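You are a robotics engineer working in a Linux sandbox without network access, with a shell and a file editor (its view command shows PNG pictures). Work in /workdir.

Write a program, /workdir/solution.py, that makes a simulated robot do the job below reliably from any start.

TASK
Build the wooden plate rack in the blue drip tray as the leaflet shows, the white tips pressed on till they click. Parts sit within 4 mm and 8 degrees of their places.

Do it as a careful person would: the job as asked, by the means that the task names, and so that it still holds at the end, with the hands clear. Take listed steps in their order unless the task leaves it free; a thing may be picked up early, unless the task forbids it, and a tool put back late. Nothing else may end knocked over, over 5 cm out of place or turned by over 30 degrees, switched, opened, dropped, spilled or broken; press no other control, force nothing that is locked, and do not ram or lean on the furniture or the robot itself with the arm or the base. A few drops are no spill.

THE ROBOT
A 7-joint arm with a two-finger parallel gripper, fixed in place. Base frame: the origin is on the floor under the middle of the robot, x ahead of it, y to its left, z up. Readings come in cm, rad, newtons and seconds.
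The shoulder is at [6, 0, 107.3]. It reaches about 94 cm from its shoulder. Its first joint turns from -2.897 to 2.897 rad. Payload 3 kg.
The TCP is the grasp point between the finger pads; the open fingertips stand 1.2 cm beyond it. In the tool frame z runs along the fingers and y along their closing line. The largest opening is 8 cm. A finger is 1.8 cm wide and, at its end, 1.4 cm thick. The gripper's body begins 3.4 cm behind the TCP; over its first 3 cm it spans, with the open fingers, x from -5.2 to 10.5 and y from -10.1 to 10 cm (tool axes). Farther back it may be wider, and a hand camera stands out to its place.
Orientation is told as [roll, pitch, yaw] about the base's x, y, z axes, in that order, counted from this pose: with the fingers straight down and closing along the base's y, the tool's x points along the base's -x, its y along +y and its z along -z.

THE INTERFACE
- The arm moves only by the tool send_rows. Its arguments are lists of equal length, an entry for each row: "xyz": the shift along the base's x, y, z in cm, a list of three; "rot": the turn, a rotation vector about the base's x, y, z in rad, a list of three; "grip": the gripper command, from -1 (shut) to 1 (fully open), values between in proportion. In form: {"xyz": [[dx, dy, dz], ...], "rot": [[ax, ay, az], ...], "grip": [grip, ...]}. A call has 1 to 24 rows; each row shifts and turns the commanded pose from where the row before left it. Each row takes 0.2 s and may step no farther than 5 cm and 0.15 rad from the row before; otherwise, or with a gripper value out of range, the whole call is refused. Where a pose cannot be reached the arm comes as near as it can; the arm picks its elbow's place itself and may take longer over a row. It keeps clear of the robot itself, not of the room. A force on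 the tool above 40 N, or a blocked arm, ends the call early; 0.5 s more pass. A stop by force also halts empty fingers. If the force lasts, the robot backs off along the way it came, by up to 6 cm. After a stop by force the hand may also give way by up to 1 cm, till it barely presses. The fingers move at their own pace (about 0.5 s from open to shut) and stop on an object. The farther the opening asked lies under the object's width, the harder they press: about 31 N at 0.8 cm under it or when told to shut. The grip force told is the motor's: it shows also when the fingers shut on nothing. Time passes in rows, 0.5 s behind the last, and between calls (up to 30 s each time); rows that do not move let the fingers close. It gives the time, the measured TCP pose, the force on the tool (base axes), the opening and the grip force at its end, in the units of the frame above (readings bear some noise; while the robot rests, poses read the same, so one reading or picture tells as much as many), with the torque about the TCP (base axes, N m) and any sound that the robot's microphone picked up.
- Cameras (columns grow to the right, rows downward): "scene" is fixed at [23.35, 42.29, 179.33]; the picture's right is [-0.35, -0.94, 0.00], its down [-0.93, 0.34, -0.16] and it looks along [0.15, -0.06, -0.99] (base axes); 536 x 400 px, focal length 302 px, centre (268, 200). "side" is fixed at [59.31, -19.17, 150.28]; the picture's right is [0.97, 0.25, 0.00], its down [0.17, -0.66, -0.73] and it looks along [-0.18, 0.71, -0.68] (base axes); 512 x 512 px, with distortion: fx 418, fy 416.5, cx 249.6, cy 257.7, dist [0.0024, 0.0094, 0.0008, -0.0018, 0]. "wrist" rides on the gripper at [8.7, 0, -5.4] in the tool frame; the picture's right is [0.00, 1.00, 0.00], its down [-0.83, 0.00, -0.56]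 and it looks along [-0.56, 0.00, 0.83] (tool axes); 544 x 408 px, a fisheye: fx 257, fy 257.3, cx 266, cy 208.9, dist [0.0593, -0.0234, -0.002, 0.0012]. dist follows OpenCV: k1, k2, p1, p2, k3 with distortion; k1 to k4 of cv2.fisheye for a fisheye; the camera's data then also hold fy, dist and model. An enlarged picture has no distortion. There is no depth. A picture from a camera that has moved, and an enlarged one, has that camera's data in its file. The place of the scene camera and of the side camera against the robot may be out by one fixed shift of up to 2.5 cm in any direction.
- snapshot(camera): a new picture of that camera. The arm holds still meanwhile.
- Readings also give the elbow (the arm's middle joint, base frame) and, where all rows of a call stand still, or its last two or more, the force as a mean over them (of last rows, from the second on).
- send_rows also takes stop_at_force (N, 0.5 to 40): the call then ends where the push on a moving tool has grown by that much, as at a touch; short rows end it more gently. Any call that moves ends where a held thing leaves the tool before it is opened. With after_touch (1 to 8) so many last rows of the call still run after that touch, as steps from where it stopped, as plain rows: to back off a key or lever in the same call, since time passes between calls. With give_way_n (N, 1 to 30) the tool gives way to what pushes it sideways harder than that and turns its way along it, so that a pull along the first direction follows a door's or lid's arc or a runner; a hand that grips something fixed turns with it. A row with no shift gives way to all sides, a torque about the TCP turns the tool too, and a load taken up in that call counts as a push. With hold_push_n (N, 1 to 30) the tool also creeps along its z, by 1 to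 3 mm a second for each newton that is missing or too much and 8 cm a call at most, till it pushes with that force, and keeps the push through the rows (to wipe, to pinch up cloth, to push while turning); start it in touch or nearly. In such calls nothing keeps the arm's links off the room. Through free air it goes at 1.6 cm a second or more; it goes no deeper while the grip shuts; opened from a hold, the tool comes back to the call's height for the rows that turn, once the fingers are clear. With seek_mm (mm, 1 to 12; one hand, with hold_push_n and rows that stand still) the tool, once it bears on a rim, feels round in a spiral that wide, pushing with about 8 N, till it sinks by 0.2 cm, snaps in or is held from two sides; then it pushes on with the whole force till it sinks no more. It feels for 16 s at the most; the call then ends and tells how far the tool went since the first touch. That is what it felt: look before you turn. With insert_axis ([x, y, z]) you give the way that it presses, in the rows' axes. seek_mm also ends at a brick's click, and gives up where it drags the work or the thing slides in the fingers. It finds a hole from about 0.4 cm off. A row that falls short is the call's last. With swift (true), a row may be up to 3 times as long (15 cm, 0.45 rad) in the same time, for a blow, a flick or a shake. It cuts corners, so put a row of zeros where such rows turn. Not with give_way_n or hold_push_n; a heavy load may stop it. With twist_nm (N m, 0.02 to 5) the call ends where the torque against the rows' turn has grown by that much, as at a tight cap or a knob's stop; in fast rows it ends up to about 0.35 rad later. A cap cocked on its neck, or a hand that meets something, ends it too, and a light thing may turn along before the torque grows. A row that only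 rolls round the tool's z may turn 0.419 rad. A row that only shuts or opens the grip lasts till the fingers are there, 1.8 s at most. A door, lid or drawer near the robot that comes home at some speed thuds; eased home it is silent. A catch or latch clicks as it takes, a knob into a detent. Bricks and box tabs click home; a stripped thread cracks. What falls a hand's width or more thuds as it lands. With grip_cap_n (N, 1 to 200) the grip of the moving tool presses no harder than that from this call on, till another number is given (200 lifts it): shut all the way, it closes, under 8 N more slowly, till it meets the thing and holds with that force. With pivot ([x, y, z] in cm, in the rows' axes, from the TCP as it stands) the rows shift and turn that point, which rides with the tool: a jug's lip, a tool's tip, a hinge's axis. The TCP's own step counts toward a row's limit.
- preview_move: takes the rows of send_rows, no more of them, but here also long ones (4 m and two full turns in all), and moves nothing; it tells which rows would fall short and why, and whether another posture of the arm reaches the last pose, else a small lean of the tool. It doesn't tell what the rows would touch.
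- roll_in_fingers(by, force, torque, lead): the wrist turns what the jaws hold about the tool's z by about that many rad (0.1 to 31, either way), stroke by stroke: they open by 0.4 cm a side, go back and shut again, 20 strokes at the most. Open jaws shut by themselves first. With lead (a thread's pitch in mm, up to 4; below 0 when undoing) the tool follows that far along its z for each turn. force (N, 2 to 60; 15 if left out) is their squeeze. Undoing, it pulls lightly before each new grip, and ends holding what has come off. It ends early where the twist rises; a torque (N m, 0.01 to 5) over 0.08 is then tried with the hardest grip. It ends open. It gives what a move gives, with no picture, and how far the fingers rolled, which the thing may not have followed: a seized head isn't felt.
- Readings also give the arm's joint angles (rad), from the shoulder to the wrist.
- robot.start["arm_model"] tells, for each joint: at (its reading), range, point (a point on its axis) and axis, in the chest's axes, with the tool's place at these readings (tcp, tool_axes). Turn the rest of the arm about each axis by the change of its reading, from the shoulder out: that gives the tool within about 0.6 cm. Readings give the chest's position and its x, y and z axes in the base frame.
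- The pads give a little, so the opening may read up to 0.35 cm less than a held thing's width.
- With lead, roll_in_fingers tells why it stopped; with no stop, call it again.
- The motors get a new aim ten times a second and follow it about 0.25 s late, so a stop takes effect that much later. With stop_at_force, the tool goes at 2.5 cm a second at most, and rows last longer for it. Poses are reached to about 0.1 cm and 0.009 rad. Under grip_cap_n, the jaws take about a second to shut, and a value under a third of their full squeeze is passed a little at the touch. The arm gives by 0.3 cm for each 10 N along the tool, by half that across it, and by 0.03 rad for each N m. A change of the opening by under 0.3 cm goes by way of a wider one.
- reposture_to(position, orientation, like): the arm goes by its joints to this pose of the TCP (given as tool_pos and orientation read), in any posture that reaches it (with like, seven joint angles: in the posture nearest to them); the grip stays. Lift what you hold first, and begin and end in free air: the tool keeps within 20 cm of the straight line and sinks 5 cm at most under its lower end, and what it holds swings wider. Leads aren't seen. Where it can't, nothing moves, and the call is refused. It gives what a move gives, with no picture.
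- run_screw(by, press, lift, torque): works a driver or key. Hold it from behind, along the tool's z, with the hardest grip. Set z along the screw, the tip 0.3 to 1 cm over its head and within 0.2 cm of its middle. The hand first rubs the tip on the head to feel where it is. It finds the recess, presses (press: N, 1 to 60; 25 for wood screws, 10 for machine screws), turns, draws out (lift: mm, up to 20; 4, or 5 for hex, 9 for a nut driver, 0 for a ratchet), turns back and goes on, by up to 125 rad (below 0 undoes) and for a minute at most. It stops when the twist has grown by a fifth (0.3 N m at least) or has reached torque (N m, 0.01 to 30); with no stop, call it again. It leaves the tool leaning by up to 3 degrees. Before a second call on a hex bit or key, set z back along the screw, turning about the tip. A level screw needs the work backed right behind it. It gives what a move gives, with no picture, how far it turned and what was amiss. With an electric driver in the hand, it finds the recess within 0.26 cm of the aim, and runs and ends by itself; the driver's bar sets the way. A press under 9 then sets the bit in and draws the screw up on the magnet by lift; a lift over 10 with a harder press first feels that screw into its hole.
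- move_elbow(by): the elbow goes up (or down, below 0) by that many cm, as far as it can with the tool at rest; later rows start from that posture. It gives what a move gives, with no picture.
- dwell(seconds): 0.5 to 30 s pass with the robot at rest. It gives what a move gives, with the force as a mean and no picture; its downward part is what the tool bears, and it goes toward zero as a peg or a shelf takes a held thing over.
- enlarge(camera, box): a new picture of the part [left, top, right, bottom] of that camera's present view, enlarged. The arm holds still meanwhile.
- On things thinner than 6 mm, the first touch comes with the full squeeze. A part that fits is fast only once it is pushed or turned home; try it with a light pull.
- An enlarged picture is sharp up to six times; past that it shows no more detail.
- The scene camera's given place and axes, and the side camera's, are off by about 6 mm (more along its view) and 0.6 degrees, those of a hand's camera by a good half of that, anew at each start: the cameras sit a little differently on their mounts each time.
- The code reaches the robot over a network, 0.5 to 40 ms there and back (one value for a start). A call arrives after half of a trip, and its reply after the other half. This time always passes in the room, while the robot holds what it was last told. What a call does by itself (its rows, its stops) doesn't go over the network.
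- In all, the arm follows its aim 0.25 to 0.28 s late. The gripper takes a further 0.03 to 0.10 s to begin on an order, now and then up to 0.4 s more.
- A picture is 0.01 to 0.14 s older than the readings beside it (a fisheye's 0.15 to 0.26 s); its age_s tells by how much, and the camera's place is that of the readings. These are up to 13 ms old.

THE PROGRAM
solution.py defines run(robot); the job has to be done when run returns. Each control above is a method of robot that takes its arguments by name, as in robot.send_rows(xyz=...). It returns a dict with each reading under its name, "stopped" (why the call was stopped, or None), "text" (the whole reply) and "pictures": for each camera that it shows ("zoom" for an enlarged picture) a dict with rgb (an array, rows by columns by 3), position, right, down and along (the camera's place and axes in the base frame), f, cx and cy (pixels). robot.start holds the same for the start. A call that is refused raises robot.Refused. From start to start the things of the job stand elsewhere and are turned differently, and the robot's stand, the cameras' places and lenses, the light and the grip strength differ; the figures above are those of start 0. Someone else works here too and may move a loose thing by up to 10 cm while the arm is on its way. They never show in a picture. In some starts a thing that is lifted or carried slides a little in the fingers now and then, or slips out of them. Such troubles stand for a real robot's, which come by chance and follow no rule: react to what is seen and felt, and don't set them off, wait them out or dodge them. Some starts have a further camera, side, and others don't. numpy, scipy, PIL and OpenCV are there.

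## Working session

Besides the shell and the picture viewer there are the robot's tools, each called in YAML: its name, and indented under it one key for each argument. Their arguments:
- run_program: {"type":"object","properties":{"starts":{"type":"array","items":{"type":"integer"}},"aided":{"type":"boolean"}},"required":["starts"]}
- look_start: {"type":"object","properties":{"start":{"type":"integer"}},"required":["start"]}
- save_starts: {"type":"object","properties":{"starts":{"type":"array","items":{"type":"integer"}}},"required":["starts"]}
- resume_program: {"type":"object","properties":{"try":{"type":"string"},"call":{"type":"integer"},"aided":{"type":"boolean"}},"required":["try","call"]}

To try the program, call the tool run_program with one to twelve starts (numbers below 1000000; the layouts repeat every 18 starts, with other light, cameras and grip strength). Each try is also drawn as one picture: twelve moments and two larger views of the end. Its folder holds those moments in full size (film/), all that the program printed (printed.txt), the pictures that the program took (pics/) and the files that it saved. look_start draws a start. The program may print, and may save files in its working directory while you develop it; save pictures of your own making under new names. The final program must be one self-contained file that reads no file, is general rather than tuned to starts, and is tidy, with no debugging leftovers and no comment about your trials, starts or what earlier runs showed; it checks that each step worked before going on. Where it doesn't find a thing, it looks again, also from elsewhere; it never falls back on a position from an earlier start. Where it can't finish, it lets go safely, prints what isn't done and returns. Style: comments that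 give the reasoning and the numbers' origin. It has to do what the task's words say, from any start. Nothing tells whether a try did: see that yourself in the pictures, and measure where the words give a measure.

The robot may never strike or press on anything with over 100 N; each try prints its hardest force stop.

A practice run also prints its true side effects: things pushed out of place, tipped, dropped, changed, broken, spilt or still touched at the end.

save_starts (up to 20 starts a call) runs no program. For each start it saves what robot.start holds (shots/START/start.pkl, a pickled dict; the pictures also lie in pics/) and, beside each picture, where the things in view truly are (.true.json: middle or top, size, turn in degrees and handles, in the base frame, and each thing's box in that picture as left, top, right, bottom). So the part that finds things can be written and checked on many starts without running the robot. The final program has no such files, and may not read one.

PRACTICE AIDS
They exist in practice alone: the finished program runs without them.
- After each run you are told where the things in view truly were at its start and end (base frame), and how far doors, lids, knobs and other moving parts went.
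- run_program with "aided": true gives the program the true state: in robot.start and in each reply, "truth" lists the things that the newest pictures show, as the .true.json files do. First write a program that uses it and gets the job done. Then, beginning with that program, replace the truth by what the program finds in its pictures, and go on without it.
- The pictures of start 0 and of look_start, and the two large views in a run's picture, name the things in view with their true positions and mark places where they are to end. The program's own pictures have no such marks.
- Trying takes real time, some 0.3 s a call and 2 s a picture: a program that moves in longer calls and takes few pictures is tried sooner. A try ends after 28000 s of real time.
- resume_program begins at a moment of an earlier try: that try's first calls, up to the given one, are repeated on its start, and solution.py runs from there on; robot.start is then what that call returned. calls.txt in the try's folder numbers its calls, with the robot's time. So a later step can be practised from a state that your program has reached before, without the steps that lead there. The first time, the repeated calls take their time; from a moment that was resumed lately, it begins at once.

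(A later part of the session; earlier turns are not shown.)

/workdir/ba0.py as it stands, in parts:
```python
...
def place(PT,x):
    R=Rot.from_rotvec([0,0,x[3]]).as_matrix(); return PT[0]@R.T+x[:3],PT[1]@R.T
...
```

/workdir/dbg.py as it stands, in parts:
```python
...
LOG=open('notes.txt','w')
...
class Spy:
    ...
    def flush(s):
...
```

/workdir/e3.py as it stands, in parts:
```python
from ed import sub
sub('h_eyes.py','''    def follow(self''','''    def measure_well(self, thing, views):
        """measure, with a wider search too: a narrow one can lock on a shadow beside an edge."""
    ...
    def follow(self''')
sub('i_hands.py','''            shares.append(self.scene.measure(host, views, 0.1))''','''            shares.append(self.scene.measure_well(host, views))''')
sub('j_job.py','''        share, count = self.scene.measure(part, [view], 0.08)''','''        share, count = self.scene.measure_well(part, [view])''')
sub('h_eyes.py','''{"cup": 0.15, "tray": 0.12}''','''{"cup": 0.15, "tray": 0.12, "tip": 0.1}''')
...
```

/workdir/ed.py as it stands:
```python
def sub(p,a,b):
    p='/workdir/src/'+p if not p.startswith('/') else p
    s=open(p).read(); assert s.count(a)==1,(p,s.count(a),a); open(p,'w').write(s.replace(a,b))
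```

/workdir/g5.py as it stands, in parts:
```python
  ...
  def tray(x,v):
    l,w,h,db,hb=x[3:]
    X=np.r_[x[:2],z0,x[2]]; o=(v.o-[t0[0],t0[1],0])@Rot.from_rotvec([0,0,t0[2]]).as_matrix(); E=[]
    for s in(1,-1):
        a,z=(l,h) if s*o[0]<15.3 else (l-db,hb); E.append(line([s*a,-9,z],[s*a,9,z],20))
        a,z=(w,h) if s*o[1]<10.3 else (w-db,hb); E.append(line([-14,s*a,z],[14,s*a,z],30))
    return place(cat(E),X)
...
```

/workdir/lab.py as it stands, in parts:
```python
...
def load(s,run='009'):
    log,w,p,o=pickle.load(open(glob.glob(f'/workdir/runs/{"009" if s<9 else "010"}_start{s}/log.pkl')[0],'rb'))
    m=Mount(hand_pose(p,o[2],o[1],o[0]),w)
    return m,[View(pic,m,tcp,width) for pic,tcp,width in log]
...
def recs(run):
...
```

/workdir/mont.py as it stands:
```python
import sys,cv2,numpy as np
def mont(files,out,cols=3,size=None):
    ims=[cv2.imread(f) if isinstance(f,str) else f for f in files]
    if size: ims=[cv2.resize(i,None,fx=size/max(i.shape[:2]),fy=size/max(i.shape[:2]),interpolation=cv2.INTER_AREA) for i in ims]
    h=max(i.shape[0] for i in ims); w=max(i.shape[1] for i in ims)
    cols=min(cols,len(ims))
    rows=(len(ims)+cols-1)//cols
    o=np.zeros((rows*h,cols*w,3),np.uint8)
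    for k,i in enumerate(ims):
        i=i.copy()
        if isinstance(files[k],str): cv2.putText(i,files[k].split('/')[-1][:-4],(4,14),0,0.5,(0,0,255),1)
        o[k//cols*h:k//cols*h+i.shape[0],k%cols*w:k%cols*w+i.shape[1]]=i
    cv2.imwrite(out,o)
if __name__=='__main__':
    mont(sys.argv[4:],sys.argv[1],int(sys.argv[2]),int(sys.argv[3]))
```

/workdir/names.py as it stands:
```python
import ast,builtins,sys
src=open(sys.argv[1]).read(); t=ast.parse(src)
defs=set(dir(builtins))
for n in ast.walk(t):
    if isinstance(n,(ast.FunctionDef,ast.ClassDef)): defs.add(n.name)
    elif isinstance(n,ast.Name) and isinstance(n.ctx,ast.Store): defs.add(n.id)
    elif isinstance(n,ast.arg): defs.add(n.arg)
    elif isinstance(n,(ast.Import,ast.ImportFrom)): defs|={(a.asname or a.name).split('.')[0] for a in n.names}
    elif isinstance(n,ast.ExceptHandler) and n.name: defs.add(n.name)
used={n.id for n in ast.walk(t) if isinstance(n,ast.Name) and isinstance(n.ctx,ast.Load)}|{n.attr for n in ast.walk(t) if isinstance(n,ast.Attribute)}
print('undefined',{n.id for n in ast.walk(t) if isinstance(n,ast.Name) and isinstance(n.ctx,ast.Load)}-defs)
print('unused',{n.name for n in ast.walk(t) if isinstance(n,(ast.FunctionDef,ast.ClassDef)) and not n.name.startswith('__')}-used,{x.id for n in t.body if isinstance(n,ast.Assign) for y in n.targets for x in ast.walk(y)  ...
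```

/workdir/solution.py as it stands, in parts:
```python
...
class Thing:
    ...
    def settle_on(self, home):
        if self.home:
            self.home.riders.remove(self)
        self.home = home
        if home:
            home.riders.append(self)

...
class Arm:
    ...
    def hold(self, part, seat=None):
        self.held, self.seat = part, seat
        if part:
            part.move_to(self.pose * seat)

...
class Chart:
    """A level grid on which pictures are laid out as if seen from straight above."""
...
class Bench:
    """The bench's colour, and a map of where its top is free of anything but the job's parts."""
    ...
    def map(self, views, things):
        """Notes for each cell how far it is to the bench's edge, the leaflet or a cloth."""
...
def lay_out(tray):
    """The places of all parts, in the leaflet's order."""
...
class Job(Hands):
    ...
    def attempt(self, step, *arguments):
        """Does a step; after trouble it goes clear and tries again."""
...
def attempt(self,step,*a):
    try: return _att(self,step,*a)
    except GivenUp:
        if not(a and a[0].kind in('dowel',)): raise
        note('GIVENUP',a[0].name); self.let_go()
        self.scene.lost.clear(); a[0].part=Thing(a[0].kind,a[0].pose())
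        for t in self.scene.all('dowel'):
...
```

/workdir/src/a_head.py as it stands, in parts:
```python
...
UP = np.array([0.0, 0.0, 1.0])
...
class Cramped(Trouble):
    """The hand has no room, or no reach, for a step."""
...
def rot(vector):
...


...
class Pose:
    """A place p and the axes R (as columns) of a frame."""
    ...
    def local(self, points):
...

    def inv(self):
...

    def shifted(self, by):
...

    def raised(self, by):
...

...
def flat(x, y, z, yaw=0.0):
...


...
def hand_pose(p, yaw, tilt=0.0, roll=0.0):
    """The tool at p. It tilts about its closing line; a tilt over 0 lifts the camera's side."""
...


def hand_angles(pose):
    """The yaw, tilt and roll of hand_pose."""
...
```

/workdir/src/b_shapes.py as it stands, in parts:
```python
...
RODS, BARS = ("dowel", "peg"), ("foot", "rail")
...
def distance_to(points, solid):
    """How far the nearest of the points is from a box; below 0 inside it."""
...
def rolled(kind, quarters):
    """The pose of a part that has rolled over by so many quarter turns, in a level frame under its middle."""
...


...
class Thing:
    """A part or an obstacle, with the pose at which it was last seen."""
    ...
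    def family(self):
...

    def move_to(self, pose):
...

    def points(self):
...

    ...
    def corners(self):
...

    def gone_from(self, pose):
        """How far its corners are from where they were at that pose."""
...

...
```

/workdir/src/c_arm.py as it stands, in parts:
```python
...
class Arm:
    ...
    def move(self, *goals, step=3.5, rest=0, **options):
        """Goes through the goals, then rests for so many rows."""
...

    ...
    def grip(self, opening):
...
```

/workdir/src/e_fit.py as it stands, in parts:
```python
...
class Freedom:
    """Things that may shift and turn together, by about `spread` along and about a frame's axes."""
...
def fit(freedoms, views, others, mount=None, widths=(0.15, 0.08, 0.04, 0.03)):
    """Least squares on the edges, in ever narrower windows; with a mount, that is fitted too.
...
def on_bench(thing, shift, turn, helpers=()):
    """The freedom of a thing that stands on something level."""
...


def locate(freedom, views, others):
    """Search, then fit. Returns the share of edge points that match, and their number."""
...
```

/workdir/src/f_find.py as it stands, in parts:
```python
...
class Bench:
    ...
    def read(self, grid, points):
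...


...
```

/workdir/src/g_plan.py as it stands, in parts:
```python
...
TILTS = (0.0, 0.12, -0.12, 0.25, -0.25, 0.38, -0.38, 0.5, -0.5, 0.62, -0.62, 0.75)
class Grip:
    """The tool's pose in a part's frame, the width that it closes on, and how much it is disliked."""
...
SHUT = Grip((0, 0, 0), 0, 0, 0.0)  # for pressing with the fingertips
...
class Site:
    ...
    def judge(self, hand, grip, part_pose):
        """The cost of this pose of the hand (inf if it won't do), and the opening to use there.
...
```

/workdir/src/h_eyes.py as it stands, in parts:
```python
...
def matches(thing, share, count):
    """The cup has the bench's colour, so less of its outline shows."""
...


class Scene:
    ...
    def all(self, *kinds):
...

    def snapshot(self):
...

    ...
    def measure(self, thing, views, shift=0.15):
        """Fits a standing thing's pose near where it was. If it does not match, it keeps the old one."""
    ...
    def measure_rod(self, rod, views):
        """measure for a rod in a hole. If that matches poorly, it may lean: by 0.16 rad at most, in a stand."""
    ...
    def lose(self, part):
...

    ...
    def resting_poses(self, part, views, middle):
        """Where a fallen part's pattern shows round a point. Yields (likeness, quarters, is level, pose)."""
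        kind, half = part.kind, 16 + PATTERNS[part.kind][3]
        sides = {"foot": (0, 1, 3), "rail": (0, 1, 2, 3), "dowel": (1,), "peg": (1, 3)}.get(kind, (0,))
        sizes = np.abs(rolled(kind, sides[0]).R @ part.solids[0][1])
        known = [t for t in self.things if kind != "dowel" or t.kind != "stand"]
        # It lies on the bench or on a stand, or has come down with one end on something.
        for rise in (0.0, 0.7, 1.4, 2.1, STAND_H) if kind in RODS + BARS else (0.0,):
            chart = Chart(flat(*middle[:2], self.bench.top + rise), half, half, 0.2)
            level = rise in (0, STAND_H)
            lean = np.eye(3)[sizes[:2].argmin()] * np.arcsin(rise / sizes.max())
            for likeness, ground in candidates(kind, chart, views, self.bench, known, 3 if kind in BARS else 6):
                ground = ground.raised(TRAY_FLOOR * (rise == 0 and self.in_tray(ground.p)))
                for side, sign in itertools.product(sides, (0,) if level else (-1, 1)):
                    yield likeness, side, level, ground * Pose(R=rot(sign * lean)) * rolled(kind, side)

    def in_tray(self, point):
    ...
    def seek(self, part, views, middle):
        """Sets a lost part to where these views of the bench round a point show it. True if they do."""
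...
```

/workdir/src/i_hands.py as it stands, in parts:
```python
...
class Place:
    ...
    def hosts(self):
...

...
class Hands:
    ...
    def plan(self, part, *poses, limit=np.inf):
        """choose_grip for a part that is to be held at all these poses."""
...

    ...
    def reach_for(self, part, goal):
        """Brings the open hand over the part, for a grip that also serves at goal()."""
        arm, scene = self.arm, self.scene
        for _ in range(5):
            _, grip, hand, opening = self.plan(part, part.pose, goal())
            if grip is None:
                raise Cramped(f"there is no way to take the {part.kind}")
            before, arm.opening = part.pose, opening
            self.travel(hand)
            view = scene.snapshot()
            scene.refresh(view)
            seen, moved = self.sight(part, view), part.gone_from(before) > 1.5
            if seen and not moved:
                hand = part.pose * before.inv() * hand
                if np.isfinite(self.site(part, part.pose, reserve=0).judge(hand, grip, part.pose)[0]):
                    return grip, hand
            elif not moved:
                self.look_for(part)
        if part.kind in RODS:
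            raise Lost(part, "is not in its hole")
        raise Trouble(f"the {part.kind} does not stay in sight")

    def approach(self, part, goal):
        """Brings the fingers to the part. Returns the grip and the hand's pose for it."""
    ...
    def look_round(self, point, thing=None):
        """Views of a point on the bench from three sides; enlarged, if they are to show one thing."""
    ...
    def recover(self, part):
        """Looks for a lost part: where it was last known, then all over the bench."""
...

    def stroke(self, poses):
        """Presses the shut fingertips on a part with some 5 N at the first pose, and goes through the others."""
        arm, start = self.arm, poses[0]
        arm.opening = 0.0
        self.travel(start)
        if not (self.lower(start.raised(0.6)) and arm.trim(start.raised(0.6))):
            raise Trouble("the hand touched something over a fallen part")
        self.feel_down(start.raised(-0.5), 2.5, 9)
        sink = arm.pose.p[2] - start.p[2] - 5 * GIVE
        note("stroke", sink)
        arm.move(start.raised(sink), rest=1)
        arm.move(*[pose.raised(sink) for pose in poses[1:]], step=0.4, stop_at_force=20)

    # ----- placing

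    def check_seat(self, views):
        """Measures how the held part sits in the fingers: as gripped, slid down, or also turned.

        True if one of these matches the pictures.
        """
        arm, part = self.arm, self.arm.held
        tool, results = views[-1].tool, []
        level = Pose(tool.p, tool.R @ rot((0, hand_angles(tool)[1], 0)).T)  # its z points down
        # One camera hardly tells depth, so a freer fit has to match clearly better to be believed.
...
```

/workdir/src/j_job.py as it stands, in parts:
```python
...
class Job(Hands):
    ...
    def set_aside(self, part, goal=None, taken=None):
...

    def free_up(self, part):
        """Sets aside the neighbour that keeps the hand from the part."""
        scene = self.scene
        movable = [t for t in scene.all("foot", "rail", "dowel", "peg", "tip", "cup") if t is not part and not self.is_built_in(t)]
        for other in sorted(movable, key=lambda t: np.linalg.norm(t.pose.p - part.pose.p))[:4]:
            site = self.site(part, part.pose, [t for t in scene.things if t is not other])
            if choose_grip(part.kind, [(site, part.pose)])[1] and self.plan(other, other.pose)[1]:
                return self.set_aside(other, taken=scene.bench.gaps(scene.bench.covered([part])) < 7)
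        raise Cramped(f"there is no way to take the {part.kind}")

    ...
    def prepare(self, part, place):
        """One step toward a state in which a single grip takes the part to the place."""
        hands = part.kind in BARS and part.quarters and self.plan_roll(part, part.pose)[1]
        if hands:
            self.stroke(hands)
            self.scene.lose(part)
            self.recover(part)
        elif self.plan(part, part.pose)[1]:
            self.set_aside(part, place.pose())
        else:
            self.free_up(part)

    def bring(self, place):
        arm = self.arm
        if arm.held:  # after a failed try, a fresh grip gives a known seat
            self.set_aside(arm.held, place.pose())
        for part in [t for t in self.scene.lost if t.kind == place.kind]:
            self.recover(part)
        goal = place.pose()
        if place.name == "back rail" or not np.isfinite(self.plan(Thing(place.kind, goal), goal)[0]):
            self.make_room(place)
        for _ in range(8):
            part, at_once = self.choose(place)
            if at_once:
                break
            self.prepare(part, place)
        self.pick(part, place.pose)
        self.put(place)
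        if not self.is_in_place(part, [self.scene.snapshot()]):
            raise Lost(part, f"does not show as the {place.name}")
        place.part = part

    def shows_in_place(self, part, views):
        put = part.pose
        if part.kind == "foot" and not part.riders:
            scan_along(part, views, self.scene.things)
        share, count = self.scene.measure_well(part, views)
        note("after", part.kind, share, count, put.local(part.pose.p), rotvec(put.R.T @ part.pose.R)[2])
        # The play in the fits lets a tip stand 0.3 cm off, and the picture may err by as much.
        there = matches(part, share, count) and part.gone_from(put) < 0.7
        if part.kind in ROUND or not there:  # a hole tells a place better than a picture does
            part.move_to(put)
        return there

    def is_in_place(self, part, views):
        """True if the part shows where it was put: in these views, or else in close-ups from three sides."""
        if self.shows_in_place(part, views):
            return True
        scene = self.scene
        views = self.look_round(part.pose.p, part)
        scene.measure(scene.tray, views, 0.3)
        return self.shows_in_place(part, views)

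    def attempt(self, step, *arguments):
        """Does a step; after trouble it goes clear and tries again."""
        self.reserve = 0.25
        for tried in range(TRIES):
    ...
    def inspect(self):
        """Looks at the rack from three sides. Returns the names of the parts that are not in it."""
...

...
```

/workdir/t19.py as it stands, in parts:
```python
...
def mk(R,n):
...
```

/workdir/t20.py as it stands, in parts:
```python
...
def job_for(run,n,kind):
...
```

View /workdir/m.png

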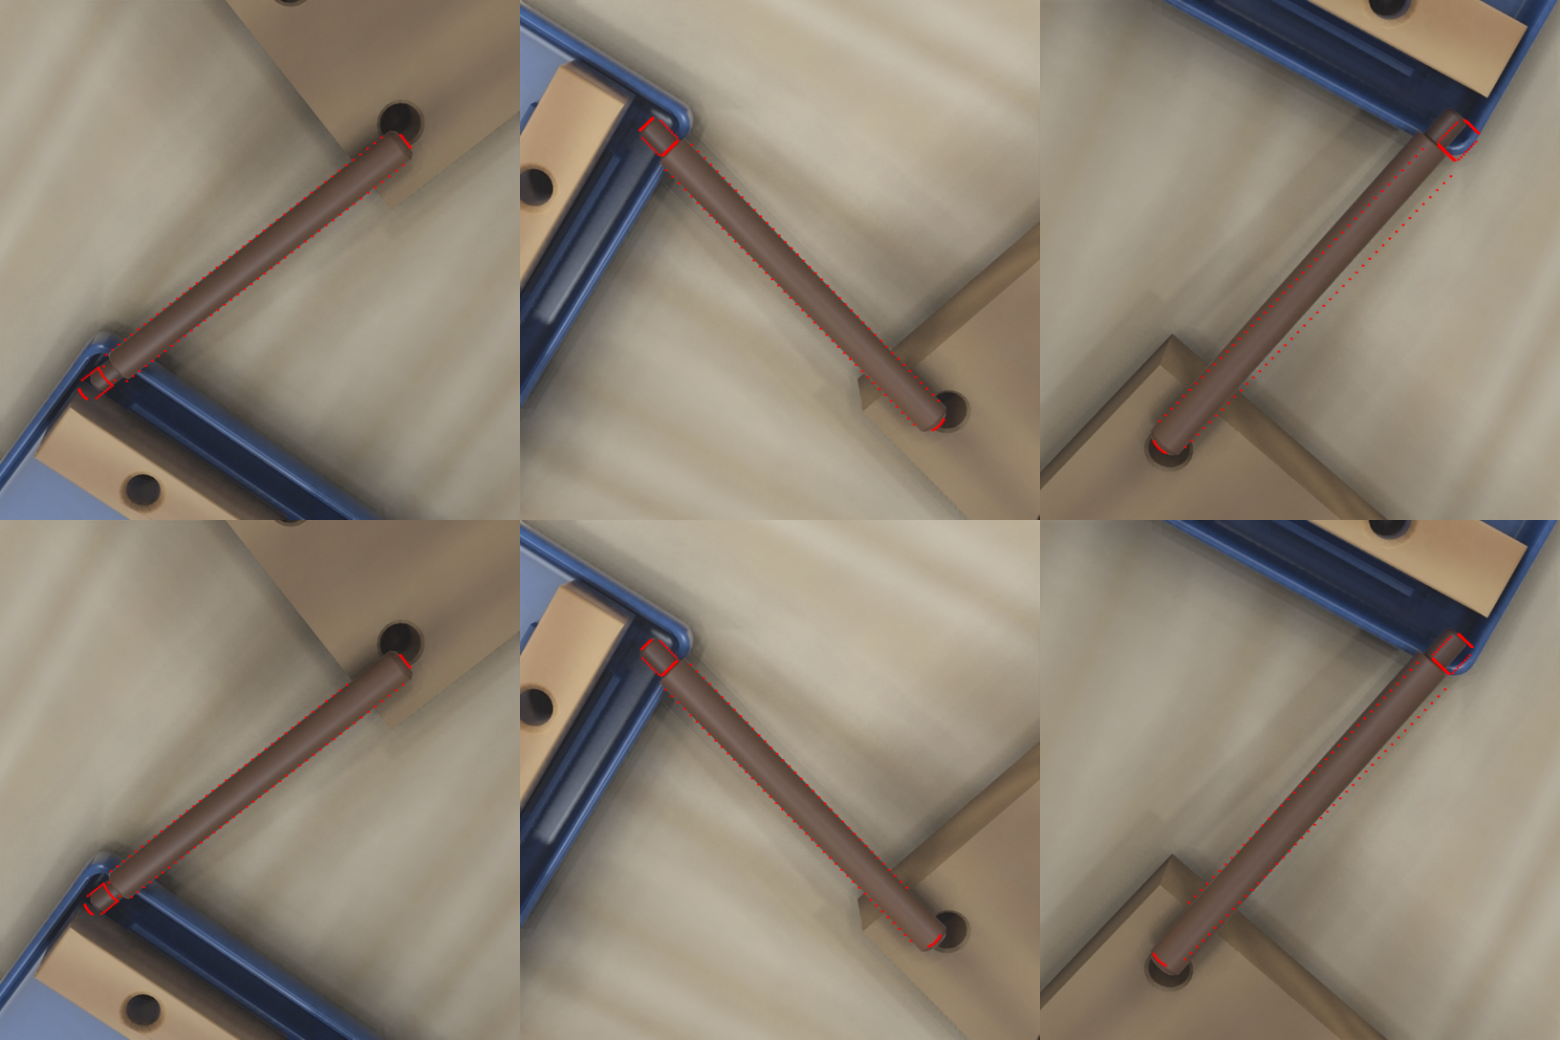

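```bash
cd /workdir && cat > t23.py <<'EOF'
from lab import *
import lab,t19
from t19 import mk
def note(*a): pass
lab.note=note
for run,n,kind in (('022_start79',562,'peg'),('022_start79',555,'peg'),('022_start75',252,'dowel'),('019_start61',131,'dowel'),*[('017_start8',n,'dowel') for n in (141,159,177,215,234,252,272,291)]):
  R=recs(run); sc,V=mk(R,n); c=V[0].camera; mid=c.p-c.R[:,2]*(c.p[2]-sc.bench.top)/c.R[2,2]
  part=Thing(kind,Pose()); ok=sc.seek(part,V,mid)
  pose=part.pose
  print(run,n,ok,fit([on_bench(part,.01,.001)],V,sc.things)[part],part.centre,part.pose.R[:,2])
  axis, turn = pose.R[:, part.solids[0][1].argmax()], 0.4 / part.size
  frame = flat(*part.centre, np.arctan2(axis[1], axis[0]))
  for widths in ((0.5,0.3,0.15,0.08,0.04),(0.3,0.2,0.15,0.08,0.04)):
    part.pose=pose
    print('   ',fit([Freedom([part],frame,(0.4,0.4,0.8,0,0.2,0.05))],V,sc.things,widths=widths)[part],part.centre,part.pose.R[:,2])
EOF
OMP_NUM_THREADS=1 python3 t23.py 2>&1 | sed 's/np.float64//g'
```

```text
022_start79 562 True ((0.6760733059212887), 468) [64.435 31.717 77.131] [-0.332 -0.943 -0.   ]
    ((0.7944011305560896), 468) [64.536 31.684 76.572] [-0.31  -0.944 -0.108]
    ((0.6946603838810985), 468) [64.47  31.712 76.949] [-0.328 -0.944 -0.024]
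022_start79 555 True ((0.6427140636935176), 280) [64.419 30.691 75.308] [ 0.342  0.935 -0.091]
    ((0.6351992519392643), 280) [64.402 30.72  75.449] [ 0.346  0.932 -0.107]
    ((0.6446475464403072), 280) [64.415 30.696 75.341] [ 0.342  0.936 -0.083]
022_start75 252 True ((0.8933610363466841), 260) [26.039 64.832 77.111] [0.616 0.788 0.003]
    ((0.8934985945384236), 260) [26.039 64.832 77.11 ] [0.616 0.788 0.003]
    ((0.893498593623886), 260) [26.039 64.832 77.11 ] [0.616 0.788 0.003]
019_start61 131 True ((0.6703775532691418), 285) [72.896 47.176 74.477] [ 0.513 -0.858  0.   ]
    ((0.6861993840433742), 285) [72.91  47.173 74.447] [ 0.521 -0.853 -0.03 ]
    ((0.6862042646840077), 285) [72.91  47.173 74.447] [ 0.521 -0.853 -0.03 ]
017_start8 141 True ((0.6455211681629818), 306) [54.836 58.446 74.893] [ 0.694 -0.72   0.   ]
    ((0.6800466296091188), 306) [54.837 58.442 75.009] [ 0.694 -0.72   0.009]
    ((0.6802477097773257), 306) [54.837 58.442 75.009] [ 0.694 -0.72   0.009]
017_start8 159 True ((0.640299560189854), 264) [59.458 36.454 74.493] [0.587 0.809 0.   ]
    ((0.662903387677151), 264) [59.466 36.478 74.545] [ 0.592  0.805 -0.04 ]
    ((0.662919161647072), 264) [59.466 36.478 74.545] [ 0.592  0.805 -0.04 ]
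017_start8 177 True ((0.6566653748695563), 285) [20.77  72.186 77.193] [0.953 0.303 0.   ]
    ((0.7010131306311432), 285) [20.741 72.199 77.069] [0.953 0.302 0.007]
    ((0.7005830004820641), 285) [20.742 72.2   77.066] [0.953 0.302 0.005]
017_start8 215 True ((0.6479010415805787), 298) [20.963 72.058 77.193] [0.95  0.311 0.   ]
    ((0.657767941782334), 298) [20.954 72.053 77.195] [ 0.949  0.315 -0.011]
    ((0.6578807005939606), 298) [20.956 72.053 77.197] [ 0.949  0.315 -0.011]
017_start8 234 True ((0.531849145939076), 269) [59.524 36.427 74.493] [0.588 0.809 0.   ]
    ((0.5304837057420982), 269) [59.539 36.421 74.463] [ 0.597  0.801 -0.038]
    ((0.5350623851524622), 269) [59.523 36.44  74.511] [ 0.594  0.804 -0.028]
017_start8 252 True ((0.6572858981853145), 264) [59.183 36.626 74.493] [0.589 0.808 0.   ]
    ((0.6650937216294524), 264) [59.192 36.626 74.454] [ 0.59   0.808 -0.001]
    ((0.6651242914335862), 264) [59.192 36.626 74.454] [ 0.59   0.808 -0.001]
017_start8 272 True ((0.7189727644076116), 264) [53.902 38.905 74.493] [0.532 0.847 0.   ]
    ((0.7196441598002727), 264) [53.896 38.903 74.473] [0.533 0.846 0.008]
    ((0.7196717638200337), 264) [53.896 38.903 74.473] [0.533 0.846 0.008]
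017_start8 291 True ((0.7058387194726158), 285) [20.955 72.052 77.193] [0.952 0.306 0.   ]
    ((0.7532165731593992), 285) [20.911 72.058 77.082] [0.952 0.305 0.003]
    ((0.7532326040530634), 285) [20.911 72.058 77.081] [0.952 0.305 0.003]
```

```bash
cd /workdir && cat > e_.py <<'EOF'
from ed import sub
sub('h_eyes.py','''        frame = flat(*part.centre, np.arctan2(axis[1], axis[0]))
        for spread in ((0.1, 0.2, 0.5, 0, turn, 0), (0.2, 0.2, 0.2, 0.1 * (part.kind in BARS), turn / 4, turn / 2)):
            freedom = Freedom([part], frame, spread)
            free, frame = locate(freedom, views, self.things), freedom.frame
        if free[0] - 0.08 > match[0] - 0.08 * (not level):
            return free[0] - 0.08, free[1]
''','''        freedom = Freedom([part], flat(*part.centre, np.arctan2(axis[1], axis[0])), (0.1, 0.2, 0.5, 0, turn, 0))
        locate(freedom, views, self.things)
        if part.kind in RODS:  # it may bridge two things; wide windows let both of its ends find their height
            freedom = Freedom([part], freedom.frame, (0.4, 0.4, 0.8, 0, 0.2, 0.05))
            fit([freedom], views, self.things, widths=(0.5, 0.3, 0.15, 0.08))
        spread = (0.2, 0.2, 0.2, 0.1 * (part.kind in BARS), turn / 4, turn / 2)
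        free = locate(Freedom([part], freedom.frame, spread), views, self.things)
        if free[0] - 0.08 > match[0] - 0.08 * (not level) and part.corners()[:, 2].min() > self.bench.top - 0.25:
            return free[0] - 0.08, free[1]
''')
sub('j_job.py','''    def free_up(self, part):
        """Sets aside the neighbour that keeps the hand from the part."""
        scene = self.scene
''','''    def free_up(self, part):
        """Sets aside the neighbour that keeps the hand from the part, or else drags the part clear."""
        scene = self.scene
''')
sub('j_job.py','''        raise Cramped(f"there is no way to take the {part.kind}")

    def plan_roll(''','''        hands = self.plan_drag(part)
        if not hands:
            raise Cramped(f"there is no way to take the {part.kind}")
        self.stroke(part, hands)

    def plan_drag(self, part):
        """The poses of the hand that drag a low part, under the fingertips, to where it can be taken; or None."""
        bench, solid, start = self.scene.bench, part.solids[0], part.pose
        if not (part.quarters or part.kind == "rail"):
            return None
        site, best, axis = self.site(part, start), (np.inf, None), start.R[:, solid[1].argmax()]
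        beside = site.points[site.points[:, 2] > part.corners()[:, 2].min() + 0.15]
        gap = min(distance_to(start.local(beside), solid), 0.3) - 0.05
        top, bearing = part.centre + UP * (np.abs(start.R[2]) @ solid[1]), np.arctan2(axis[1], axis[0])
        # Tilted about the part's long axis, the fingertips still lie flat across it and keep it from rolling.
        hands = [hand_pose((0, 0, 0), bearing + turn, tilt) for turn in (0, np.pi) for tilt in (0, 0.25, -0.25, 0.5, -0.5)]
        hands = [hand.shifted(top - UP * (hand([(-0.9, 0, 1.2), (0.9, 0, 1.2)])[:, 2].min())) for hand in hands]
        for far, turn in itertools.product((1.5, 3.0, 5.0, 8.0), np.arange(8) * np.pi / 4):
            shift = rot(UP * (bearing + turn)) @ (far, 0, 0)
            way = [start.shifted(shift * k) for k in np.linspace(0, 1, 9)]
            if (min(distance_to(pose.local(beside), solid) for pose in way) < gap or far > best[0]
                    or bench.read(bench.room, part.points() + shift).min() < 0.8):
                continue
            cost, hand = min(((max(site.judge(hand.shifted(shift * k), SHUT, start.shifted(shift * k))[0]
                                   for k in (0, 0.5, 1)) - 8 * hand.R[2, 2], hand) for hand in hands), key=lambda c: c[0])
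            cost += far - 8 + self.plan(part, way[-1])[0]
            if cost < best[0]:
                best = cost, [hand, hand.shifted(shift)]
        note("drag", part.kind, best[0], best[1] and (best[1][1].p - best[1][0].p, hand_angles(best[1][0])))
        return best[1]

    def plan_roll(''')
sub('j_job.py','''            self.stroke(hands)
            self.scene.lose(part)
            self.recover(part)
''','''            self.stroke(part, hands)
''')
sub('i_hands.py','''    def stroke(self, poses):
        """Presses the shut fingertips on a part with some 5 N at the first pose, and goes through the others."""
''','''    def stroke(self, part, poses):
        """Presses the shut fingertips on a part with some 5 N, goes through the poses and finds the part anew."""
''')
sub('i_hands.py','''        arm.move(*[pose.raised(sink) for pose in poses[1:]], step=0.4, stop_at_force=20)
''','''        arm.move(*[pose.raised(sink) for pose in poses[1:]], step=0.4, rest=1, stop_at_force=20)
        self.scene.lose(part)
        self.recover(part)
''')
sub('i_hands.py','''    # ----- placing

''','''    def straighten(self, rod, views):
        """Stands a rod of the rack upright if the views show that it leans in its hole. True if it did lean."""
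        arm, upright, top = self.arm, rod.pose, rod.family()[-1]
        leans = matches(rod, *self.scene.measure_rod(rod, views)) and rod.gone_from(upright) > 0.4
        note("leans", leans, rod.gone_from(upright))
        try:
            if leans:
                _, hand = self.approach(top, lambda: top.pose)
                opening = arm.opening
                arm.grip(0.0)
                arm.move(upright * rod.pose.inv() * hand, step=0.2, rest=2, stop_at_force=10)
                arm.grip(opening)
        finally:
            rod.move_to(upright)
        return leans

    # ----- placing

''')
sub('j_job.py','''        # The play in the fits lets a tip stand 0.3 cm off, and the picture may err by as much.
        there = matches(part, share, count) and part.gone_from(put) < 0.7
''','''        # A picture may err by 0.3 cm, and a bar has as much play at its ends.
        there = matches(part, share, count) and part.gone_from(put) < (0.7 if part.kind in BARS else 0.45)
''')
sub('j_job.py','''        if self.shows_in_place(part, views):
            return True
        scene = self.scene
        views = self.look_round(part.pose.p, part)
        scene.measure(scene.tray, views, 0.3)
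        return self.shows_in_place(part, views)
''','''        if self.shows_in_place(part, views):
            return True
        rod = part.home if part.kind == "tip" else part
        for _ in range(3):
            views = self.look_round(part.pose.p, rod)
            self.scene.measure(self.scene.tray, views, 0.3)
            if not (rod.kind in RODS and self.straighten(rod, views)):
                return self.shows_in_place(part, views)
        return False
''')
sub('j_job.py','''        if arm.held:  # after a failed try, a fresh grip gives a known seat
            self.set_aside(arm.held, place.pose())
''','''        if arm.held:  # after a failed try, a fresh grip gives a known seat
            self.set_aside(arm.held, place.pose())
            if place.kind == "tip":  # and the try may have left the peg leaning
                self.is_in_place(place.hosts[0], [])
''')
EOF
python3 e_.py
cat > t24.py <<'EOF'
from t20 import *
import t20
def note(*a): print('   ',*a) if a[0] in('spot','drag') else 0
lab.note=note
f=lambda r:(round(r[0],1),np.round(hand_angles(r[2]),2),np.round(r[1].pose.p,1),r[3]) if r[1] else None
for run,n,kind in [('022_start79',562,'peg'),('022_start75',252,'dowel')]:
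    job,part,ok=job_for(run,n,kind); place=[p for p in job.places if p.kind==kind and not p.part][0]
    t0=time.time(); a=job.plan(part,part.pose); b=job.plan(part,part.pose,place.pose())
    print(run,n,ok,part.quarters,part.centre,part.pose.R[:,2],place.name,'\n  take',f(a),'\n  once',f(b),round(time.time()-t0,1))
    t0=time.time(); job.plan_drag(part); print(time.time()-t0)
job,part,ok=job_for('022_start77',136,'tip'); job.scene.things.remove(part)
part=[t for t in job.scene.all('rail') if not t.home][0]
t0=time.time(); h=job.plan_drag(part); print(time.time()-t0,part.pose.p,part.pose.R[:,0],h[0].p)
EOF
OMP_NUM_THREADS=1 python3 t24.py
```

```text
022_start79 562 True 1 [64.539 31.688 76.565] [-0.31  -0.945 -0.106] left peg 
  take None 
  once None 0.0
    drag peg inf None
0.9431915283203125
022_start75 252 True 1 [26.039 64.833 77.11 ] [0.616 0.788 0.003] dowel 3 of the back rail 
  take None 
  once None 1.3
    drag dowel inf None
6.779928922653198
    drag rail 1.4765097111989771 (array([-1.024, -1.096,  0.   ]), array([2.39, 0.5 , 0.  ]))
1.697481393814087 [35.621 46.976 74.001] [-0.731  0.683  0.   ] [35.621 46.976 77.486]
```

```bash
cd /workdir && cat > e_.py <<'EOF'
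from ed import sub
sub('h_eyes.py','''        sides = {"foot": (0, 1, 3), "rail": (0, 1, 2, 3), "dowel": (1,), "peg": (1, 3)}.get(kind, (0,))
''','''        sides = {"foot": (0, 1, 3), "rail": (0, 1, 2, 3), "dowel": (1,), "peg": (1,)}.get(kind, (0,))
        ends = [flat(0, 0, 0, turn) for turn in ((0, np.pi) if kind == "peg" else (0,))]
''')
sub('h_eyes.py','''                for side, sign in itertools.product(sides, (0,) if level else (-1, 1)):
                    yield likeness, side, level, ground * Pose(R=rot(sign * lean)) * rolled(kind, side)
''','''                for side, end, sign in itertools.product(sides, ends, (0,) if level else (-1, 1)):
                    yield likeness, side, level, ground * end * Pose(R=rot(sign * lean)) * rolled(kind, side)
''')
s=open('src/j_job.py').read()
a=s.index('    def plan_drag('); b=s.index('    def plan_roll(')
s=s[:a]+'''    def plan_drag(self, part):
        """The poses of the hand that drag a low part, under the fingertips, to where it can be taken; or None."""
        if not (part.quarters or part.kind == "rail"):
            return None
        bench, solid, start = self.scene.bench, part.solids[0], part.pose
        site, best, axis = self.site(part, start), (np.inf, None), start.R[:, solid[1].argmax()]
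        beside = site.points[site.points[:, 2] > part.corners()[:, 2].min() + 0.15]
        gap = min(distance_to(start.local(beside), solid), 0.3) - 0.05
        top, bearing = part.centre + UP * (np.abs(start.R[2]) @ solid[1]), np.arctan2(axis[1], axis[0])
        # The fingertips lie across the part and so keep it from rolling.
        presses = [Grip(top, bearing + turn, tilt, 0.0, floor=top[2]) for turn in (0, np.pi) for tilt in TILTS[:9]]
        for far, turn in itertools.product((2.0, 3.5, 5.0, 8.0), np.arange(8) * np.pi / 4):
            way = np.outer(np.linspace(0, far, 9), rot(UP * (bearing + turn))[:, 0])
            if (far > best[0] or min(distance_to(start.shifted(by).local(beside), solid) for by in way) < gap
                    or bench.read(bench.room, part.points() + way[-1]).min() < 0.8):
                continue
            costs = [press.cost + max(site.judge(press.pose.shifted(by), SHUT, start.shifted(by))[0] for by in way[::4])
                     for press in presses]
            hand = presses[np.argmin(costs)].pose
            cost = far + min(costs) + self.plan(part, start.shifted(way[-1]))[0]
            if cost < best[0]:
                best = cost, [hand, hand.shifted(way[-1])]
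        note("drag", part.kind, best[0], best[1] and (best[1][1].p - best[1][0].p, hand_angles(best[1][0])))
        return best[1]

'''+s[b:]
open('src/j_job.py','w').write(s)
EOF
python3 e_.py; OMP_NUM_THREADS=1 python3 t24.py; cat x2.py; grep -n "" runs/022_start77/calls.txt | sed -n 125,130p | cut -c1-150;  grep -n "" runs/022_start72/calls.txt | sed -n 570,574p | cut -c1-150
```

```text
022_start79 562 True 1 [64.54  31.689 76.562] [-0.31  -0.945 -0.106] left peg 
  take (np.float64(1.1), array([ 1.25, -0.11, -0.  ]), array([0. , 0.8, 5.4]), np.float64(2.7800000000000002)) 
  once None 0.6
    drag peg 3.2229666242085826 (array([-1.785, -0.902,  0.   ]), array([1.253, 0.   , 0.   ]))
0.5558829307556152
022_start75 252 True 1 [26.039 64.833 77.11 ] [0.616 0.788 0.003] dowel 3 of the back rail 
  take None 
  once None 1.4
    drag dowel inf None
7.355733156204224
    drag rail 2.9543091956720153 (array([-1.365, -1.461,  0.   ]), array([2.39, 0.  , 0.  ]))
3.89538311958313 [35.621 46.976 74.001] [-0.731  0.683  0.   ] [35.621 46.976 77.201]

def refit(job,part,middle):
    sc=job.scene; sc.things.remove(part)
    views=job.look_round(middle)
    chart=Chart(flat(*middle[:2],sc.bench.top),22,22,.2)
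    best=None
    for l,g in candidates(part.kind,chart,views,sc.bench,sc.things,2):
        for q in ((0,1,3) if part.kind=='foot' else (0,1,2,3)):
            part.pose=g*rolled(part.kind,q); locate(on_bench(part,.3,.015),views,sc.things)
            scan_along(part,views,sc.things); s,c=locate(on_bench(part,.15,.01),views,sc.things); e=(s-.4)*c
            note('  att',q,part.quarters,s,c,e)
            if best is None or e>best[0]: best=e,part.pose
    part.pose=best[1]; sc.things.append(part); note('refit',part.kind,part.quarters,part.pose(part.solids[0][0]))
def flip(job,part,way,beta,d,press,mode):
    arm,sc=job.arm,job.scene
    middle,half,_=part.solids[0]; c=part.pose(middle-(0,2.5*(part.kind=='foot'),0))
    w=np.abs(way@part.pose.R)@half; h=2*np.abs(part.pose.R[2])@half
    pivot=c+way*w-UP*h/2
    yaw=np.arctan2(way[1],way[0])
    hs=[hand_pose(pivot,yaw+t,s*beta) for t,s in ((0,1),(np.pi,-1))]
    R=min(hs,key=lambda p:abs(arm.twist(p)-.5)).R
    note('z.way',R[:,2]@way,w,h)
    t=lambda a: way*np.cos(a)-UP*np.sin(a)
    def at(a): return Pose(pivot+h*(way*np.sin(a)+UP*np.cos(a))-d*t(max(a,beta))+0.9*t(beta)-1.2*R[:,2],R)
    arm.opening=0.0; job.travel(at(0)); job.lower(at(0).raised(.6)); arm.trim(at(0).raised(.6))
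    job.feel_down(at(0).raised(-.7),2.5,9); off=arm.pose.p[2]-at(0).p[2]; note('touch',off,arm.reply['contact_force'])
    arm.move(arm.pose,rest=2); note('rest',arm.pose.p[2]-at(0).p[2],arm.reply['contact_force'])
    sc.snapshot()
    kw=dict(hold_push_n=press) if mode else {}
    down=off-(0 if mode else press*GIVE)
    if not mode: arm.move(at(0).raised(down),rest=1); note('press',arm.reply['contact_force'])
    for k2 in range(3):
        As=(np.arange(1,9)+8*k2)*.05
        P=[at(As[0]-.05).p]+[at(a).p for a in As]
        arm.send([(b-a,np.zeros(3)) for a,b in zip(P,P[1:])],**kw)
        note('roll',part.kind,k2,arm.reply['contact_force'],(arm.pose.p-at(As[-1]).p)@np.array([way,UP]).T); sc.snapshot()
    job.travel(arm.pose); q=part.quarters; before=part.pose(middle)
    refit(job,part,c); note('RESULT',part.kind,(beta,d,press,mode),q,'->',part.quarters,(part.pose(middle)-before)@way)
def run(robot):
    spy=Spy(robot); job=Spy.job=Job(spy); arm,sc=job.arm,job.scene
    sc.survey(); top=sc.bench.top
    try:
        tr=sc.tray.pose
        part=max(sc.all('rail'),key=lambda t:abs(tr.local(t.pose.p)[1])); other=[t for t in sc.all('rail') if t is not part][0]
        job.pick(other,lambda:other.pose); job.put(Place('x','rail',[],(*tr((0,0,.8)),tr.yaw),0.0))
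        if tr.local(part.pose.p)[0]>-8:
            job.pick(part,lambda:part.pose); job.put(Place('x','rail',[],(*tr((0,6,.8)),tr.yaw),0.0))
            part=min(sc.all('foot'),key=lambda t:job.plan(t,t.pose)[0])
            goal=flat(*tr((0,-20,0)),tr.yaw+np.pi/2)
            job.pick(part,lambda:goal); job.put(Place('x','foot',[],(*goal.p,goal.yaw),0.0))
        for k,v in enumerate(((.25,.5,4,0),(.25,.5,4,1),(.4,.6,5,0),(.12,.3,5,0),(.25,.3,8,0),(.3,.9,4,0))):
            way=unit(np.cross(part.pose.R[:,int(part.kind=='foot')],UP)); way*=np.sign(way@(tr.p-part.pose.p))
            if abs(tr.local(part.pose(part.solids[0][0]))[1])<17.5: way=-way
            if part.kind=='foot' and part.quarters: way=-unit(part.pose.R[:,2]*(1,1,0))
            flip(job,part,way,*v)
    except Exception: traceback.print_exc(limit=-3,file=LOG); print(traceback.format_exc(limit=-1))
    spy.flush(); pickle.dump(Spy.recs,open('recs.pkl','wb')); LOG.flush()
125:125 333.1 s send_rows
126:126 335.4 s send_rows
127:127 335.4 s snapshot
128:128 345.4 s send_rows
129:129 355.7 s send_rows
130:130 366.1 s send_rows
570:570 1154.0 s send_rows
571:571 1155.9 s send_rows
572:572 1156.0 s snapshot
573:573 1157.4 s send_rows
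574:574 1161.0 s send_rows
```

```bash
cd /workdir && cat > mkres.py <<'EOF'
# usage: mkres.py run n [extra harness files]: builds solution.py that resumes with the scene recorded at picture n
from lab import *
import lab,base64,zlib
lab.note=lambda *a:0
run,n=sys.argv[1],int(sys.argv[2]); s=int(run.split('start')[1])
raw={r[0]:r for r in pickle.load(open(f'runs/{run}/recs.pkl','rb'))}; R=recs(run); keys=sorted(R)
st=pickle.load(open(f'shots/{s%18}/start.pkl','rb'))
k0=[k for k in keys if len([t for t in R[k][1] if t.kind=='tip'])==2][0]
K=R[k0][1]; V=[R[k][0] for k in keys[:6]]
for v in V: v.mount=R[k0][0].mount
b=Bench(K[0],V); b.map(V,K)
pic=dict(raw[keys[0]][1]); pic['rgb']=np.zeros_like(pic['rgb'])
state=dict(start={k:v for k,v in st.items() if k!='pictures'},pic=pic,mount=raw[n][4],things=raw[n][5],held=raw[n][6],
  bench=(b.top,b.chart.frame.p,b.chart.frame.R,b.colour,b.room.astype(np.float16),b.plain.astype(np.float16)),tray0=K[0].pose.p)
blob=base64.b64encode(zlib.compress(pickle.dumps(state))).decode()
src=''.join(open(f).read() for f in sorted(glob.glob('src/*.py')))+open('dbg.py').read()
src+=f'''
import base64,zlib
S=pickle.loads(zlib.decompress(base64.b64decode("{blob}")))
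def resumed(robot):
    spy=Spy(robot); spy.start=dict(S['start'],pictures=dict(wrist=S['pic'])); job=Spy.job=Job(spy); sc,arm=job.scene,job.arm
    arm.read(robot.dwell(seconds=0.5)); arm.opening=arm.width
    a,b,c,d=S['mount']; sc.mount.told=Pose(a,b); sc.mount.true=Pose(c,d); sc.mount.doubt=.2
    sc.things=[Thing(k,Pose(p,R)) for k,p,R,_ in S['things']]
    for t,x in zip(sc.things,S['things']):
        if x[3]>=0: t.settle_on(sc.things[x[3]])
    sc.tray,sc.ring=sc.things[:2]; b=sc.bench=Bench.__new__(Bench)
    b.top,p,R,b.colour,room,plain=S['bench']; b.room=room.astype(np.float32); b.plain=plain.astype(np.float32); b.chart=Chart(Pose(p,R),58,33,.25)
    job.drawn=(sc.tray.pose.p-S['tray0'])*(1,1,0); job.places=lay_out(sc.tray)
    for p in job.places:
        for t in sc.all(p.kind):
            if all(h is not None for h in p.hosts) and np.linalg.norm(t.pose.p-p.pose().p)<1.5 and not t.quarters: p.part=t
    if S['held']>=0: t=sc.things[S['held']]; arm.opening=0; arm.hold(t,arm.pose.inv()*t.pose)
    return spy,job
def run(robot):
    spy,job=resumed(robot)
    try: go(job)
    except Exception: traceback.print_exc(limit=-3,file=LOG); print(traceback.format_exc(limit=-1))
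    spy.flush(); pickle.dump(Spy.recs,open('recs.pkl','wb')); LOG.flush()
def go(job,count=2):
    for p in [p for p in job.places if not p.part][:count]:
        note('=====',p.name); job.attempt(job.bring,p)
'''
src+=''.join(sys.argv[3:])+'\n'
open('solution.py','w').write(src); print(len(src))
EOF
OMP_NUM_THREADS=1 python3 mkres.py 022_start77 127 && python3 names.py solution.py
```

```text
189969
undefined set()
unused set() set()
```

resume_program:
  try: "022_start77"
  call: 127

```text
start 77: the program ran to its end; ended at 507 s after 69 calls; force stops 0; side effects: none; picture: runs/023_start77/film.png
truly, at the start (base frame, cm): blue drip tray middle [49.1, 51.3, 74.8], turned -45.0 degrees; rack foot middle [29.1, 62.8, 76.0], turned -48.0 degrees; rack rail middle [32.3, 40.0, 75.0], turned -50.0 degrees; pale dowel middle [15.6, 64.3, 78.8], turned -46.0 degrees; pale dowel middle [19.0, 60.7, 78.8], turned -46.0 degrees; pale dowel middle [19.2, 67.8, 78.8], turned -46.0 degrees; pale dowel middle [22.7, 64.2, 78.8], turned -46.0 degrees; pale dowel middle [22.8, 71.3, 78.8], turned -46.0 degrees; dark peg middle [26.3, 67.6, 80.5], turned -46.0 degrees; rack foot middle [64.3, 31.7, 76.0], turned -45.0 degrees; rack rail middle [37.1, 42.8, 75.0], turned -43.0 degrees; pale dowel middle [62.0, 17.9, 78.8], turned -35.0 degrees; pale dowel middle [66.1, 15.1, 78.8], turned -35.0 degrees; pale dowel middle [64.9, 22.0, 78.8], turned -35.0 degrees; pale dowel middle [69.0, 19.1, 78.8], turned -35.0 degrees; pale dowel middle [67.7, 26.1, 78.8], turned -35.0 degrees
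truly, at the end (base frame, cm): blue drip tray middle [49.1, 51.3, 74.8], turned -45.0 degrees; rack foot middle [58.0, 42.6, 76.4], turned -45.0 degrees; rack rail middle [49.5, 51.7, 77.8], turned -44.0 degrees; pale dowel middle [15.6, 64.3, 78.8], turned -46.0 degrees; pale dowel middle [19.0, 60.7, 78.8], turned -46.0 degrees; pale dowel middle [19.2, 67.8, 78.8], turned -46.0 degrees; pale dowel middle [22.7, 64.2, 78.8], turned -46.0 degrees; pale dowel middle [22.8, 71.3, 78.8], turned -46.0 degrees; dark peg middle [26.3, 67.6, 80.5], turned -46.0 degrees; rack foot middle [40.2, 60.1, 76.4], turned -45.0 degrees; rack rail middle [54.4, 56.7, 77.8], turned -44.0 degrees; pale dowel middle [62.0, 18.0, 78.8], turned -35.0 degrees; pale dowel middle [66.1, 15.1, 78.8], turned -35.0 degrees; pale dowel middle [64.9, 22.0, 78.8], turned -35.0 degrees; pale dowel middle [69.0, 19.2, 78.8], turned -35.0 degrees; pale dowel middle [60.9, 50.4, 81.3], turned -105.0 degrees
```

```bash
cd /workdir && grep -v "start\|scan" runs/023_start77/notes.txt | cut -c1-200; cat > /tmp/go.txt <<'EOF'
def go(job):
    p=job.places[-2]; p.part=job.scene.all('tip')[-1] if not p.part else p.part
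    for p in job.places[-3:-1]: note('in place',p.name,p.part.pose.p,p.part.home.kind,job.is_in_place(p.part,[job.scene.snapshot()]))
    note('=====cup'); job.attempt(job.bring,job.places[-1]); note('missing',job.inspect())
EOF
OMP_NUM_THREADS=1 python3 mkres.py 022_start72 572 "$(cat /tmp/go.txt)"
```

```text
  0 ===== back rail
  0 shift (0.24 [0.000 0.000 0.000])
  0 drag rail 2.95 ([-1.37 -1.46 0.000] [2.39 0.000 0.000])
  6 stroke -0.12
 16 guess 0.75 1049.00 0 [33.79 47.00 75.00] [0.000 0.000 1.00]
 16 guess 0.78 674.00 2 [33.78 47.01 75.00] [0.000 0.000 -1.00]
 23 guess 0.79 1122.00 0 [33.76 47.04 75.00] [0.000 0.000 1.00]
 23 guess 0.78 747.00 2 [33.75 47.04 75.00] [0.000 0.000 -1.00]
 23 recovered rail 0 [33.76 47.04 75.00] [0.000 0.000 1.00]
 25 sight rail 0.77 271.00
 25 pick rail [0.000 0.000 1.55] [0.000 0.000 0.000] 3.40 24.76 1.32
 29 sight rail 0.78 242.00
 29 near [0.004 -0.021 0.000] 0.00
 33 grip 2.19 31.90 (-0.40 0.10 0.30) [0.037 0.034 0.061]
 35 host foot (0.73 78.00) [-0.041 -0.043 -0.000] [-0.000 0.000 -0.004]
 35 host foot (0.78 89.00) [0.025 -0.005 0.000] [0.000 0.000 -0.001]
 38 seat rail ((0.83 [-0.009 -0.056 0.035] 0.00) (0.83 [-0.009 -0.056 0.035] 0.00)) 150.00
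 38 host foot (0.63 66.00) [-0.066 0.003 0.000] [-0.000 0.000 -0.002]
 38 host foot (0.64 6.00) [-0.000 0.000 -0.000] [-0.000 0.000 0.000]
 42 mouth [-0.046 -0.005 0.075] [0.006 0.001 0.002] (-0.10 -0.20 -0.60)
 43 down 10 [0.010 -0.004 -0.025] (-1.20 -0.10 0.80) [-0.004 -0.006 0.002]
 46 after rail 0.67 260.00 [-0.038 -0.016 0.000] -0.00
 46 ===== dowel 1 of the back rail
 48 sight dowel 0.66 83.00
 48 pick dowel [0.000 0.000 7.10] [0.000 0.000 0.000] 2.80 13.45 1.61
 51 sight dowel 0.75 83.00
 51 near [0.001 -0.009 0.000] -0.00
 55 grip 0.94 32.20 (-0.50 -0.30 0.70) [-0.004 0.030 0.001]
 57 host rail (0.80 370.00) [0.030 0.031 -0.000] [-0.000 -0.000 -0.000]
 60 seat dowel ((0.91 [0.082 -0.039 -0.032] 0.01) (0.91 [0.082 -0.039 -0.032] 0.01)) 63.00
 60 host rail (0.94 161.00) [0.058 -0.074 0.000] [-0.000 -0.000 -0.002]
 64 mouth [-0.098 -0.007 0.060] [-0.005 0.008 0.000] (1.10 0.00 -0.20)
 65 down 10 [0.13 0.12 0.041] (-0.40 0.70 0.90) [0.001 -0.001 -0.003]
 68 after dowel 0.71 87.00 [0.14 -0.044 -0.000] 0.00
203382
```

resume_program:
  try: "022_start72"
  call: 572

```text
start 72: the program ran to its end; ended at 1392 s after 126 calls; force stops 1, the hardest at 40 N; side effects: none; picture: runs/024_start72/film.png
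truly, at the start (base frame, cm): blue drip tray middle [51.6, 58.1, 74.8], turned -45.0 degrees; rack foot middle [28.5, 62.3, 76.0], turned -52.0 degrees; rack rail middle [40.3, 42.9, 75.0], turned -45.0 degrees; pale dowel middle [11.4, 67.1, 78.8], turned -61.0 degrees; pale dowel middle [13.9, 62.7, 78.8], turned -61.0 degrees; pale dowel middle [15.8, 69.5, 78.8], turned -61.0 degrees; pale dowel middle [18.2, 65.1, 78.8], turned -61.0 degrees; pale dowel middle [20.2, 71.9, 78.8], turned -61.0 degrees; dark peg middle [22.6, 67.6, 80.5], turned -61.0 degrees; rack foot middle [66.6, 45.9, 76.0], turned -38.0 degrees; rack rail middle [41.0, 48.5, 75.0], turned -43.0 degrees; pale dowel middle [61.8, 24.2, 78.8], turned -14.0 degrees; pale dowel middle [66.6, 23.0, 78.8], turned -14.0 degrees; pale dowel middle [63.0, 29.0, 78.8], turned -14.0 degrees; pale dowel middle [67.8, 27.9, 78.8], turned -14.0 degrees; pale dowel middle [64.2, 33.9, 78.8], turned -14.0 degrees
truly, at the end (base frame, cm): blue drip tray middle [50.0, 56.6, 74.8], turned -46.0 degrees; rack foot middle [58.8, 47.6, 76.4], turned -45.0 degrees; rack rail middle [40.4, 42.8, 75.0], turned -45.0 degrees; pale dowel middle [47.1, 59.8, 78.6], turned -44.0 degrees; pale dowel middle [52.3, 64.9, 78.6], turned -76.0 degrees; pale dowel middle [49.0, 68.3, 78.6], turned 35.0 degrees; pale dowel middle [50.4, 57.0, 78.6], turned -178.0 degrees; pale dowel middle [55.5, 61.7, 78.6], turned -80.0 degrees; dark peg middle [26.6, 58.2, 74.5], turned -15.0 degrees; rack foot middle [41.4, 65.6, 76.4], turned -46.0 degrees; rack rail middle [40.3, 48.1, 75.0], turned -45.0 degrees; pale dowel middle [58.7, 58.8, 78.6], turned 30.0 degrees; pale dowel middle [53.6, 53.6, 78.6], turned 45.0 degrees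; pale dowel middle [56.7, 50.5, 78.6], turned 0.0 degrees; pale dowel middle [64.3, 29.1, 77.1], turned -105.0 degrees; pale dowel middle [61.9, 55.5, 78.6], turned -105.0 degrees
Trouble: the cup is no longer where it was.
```

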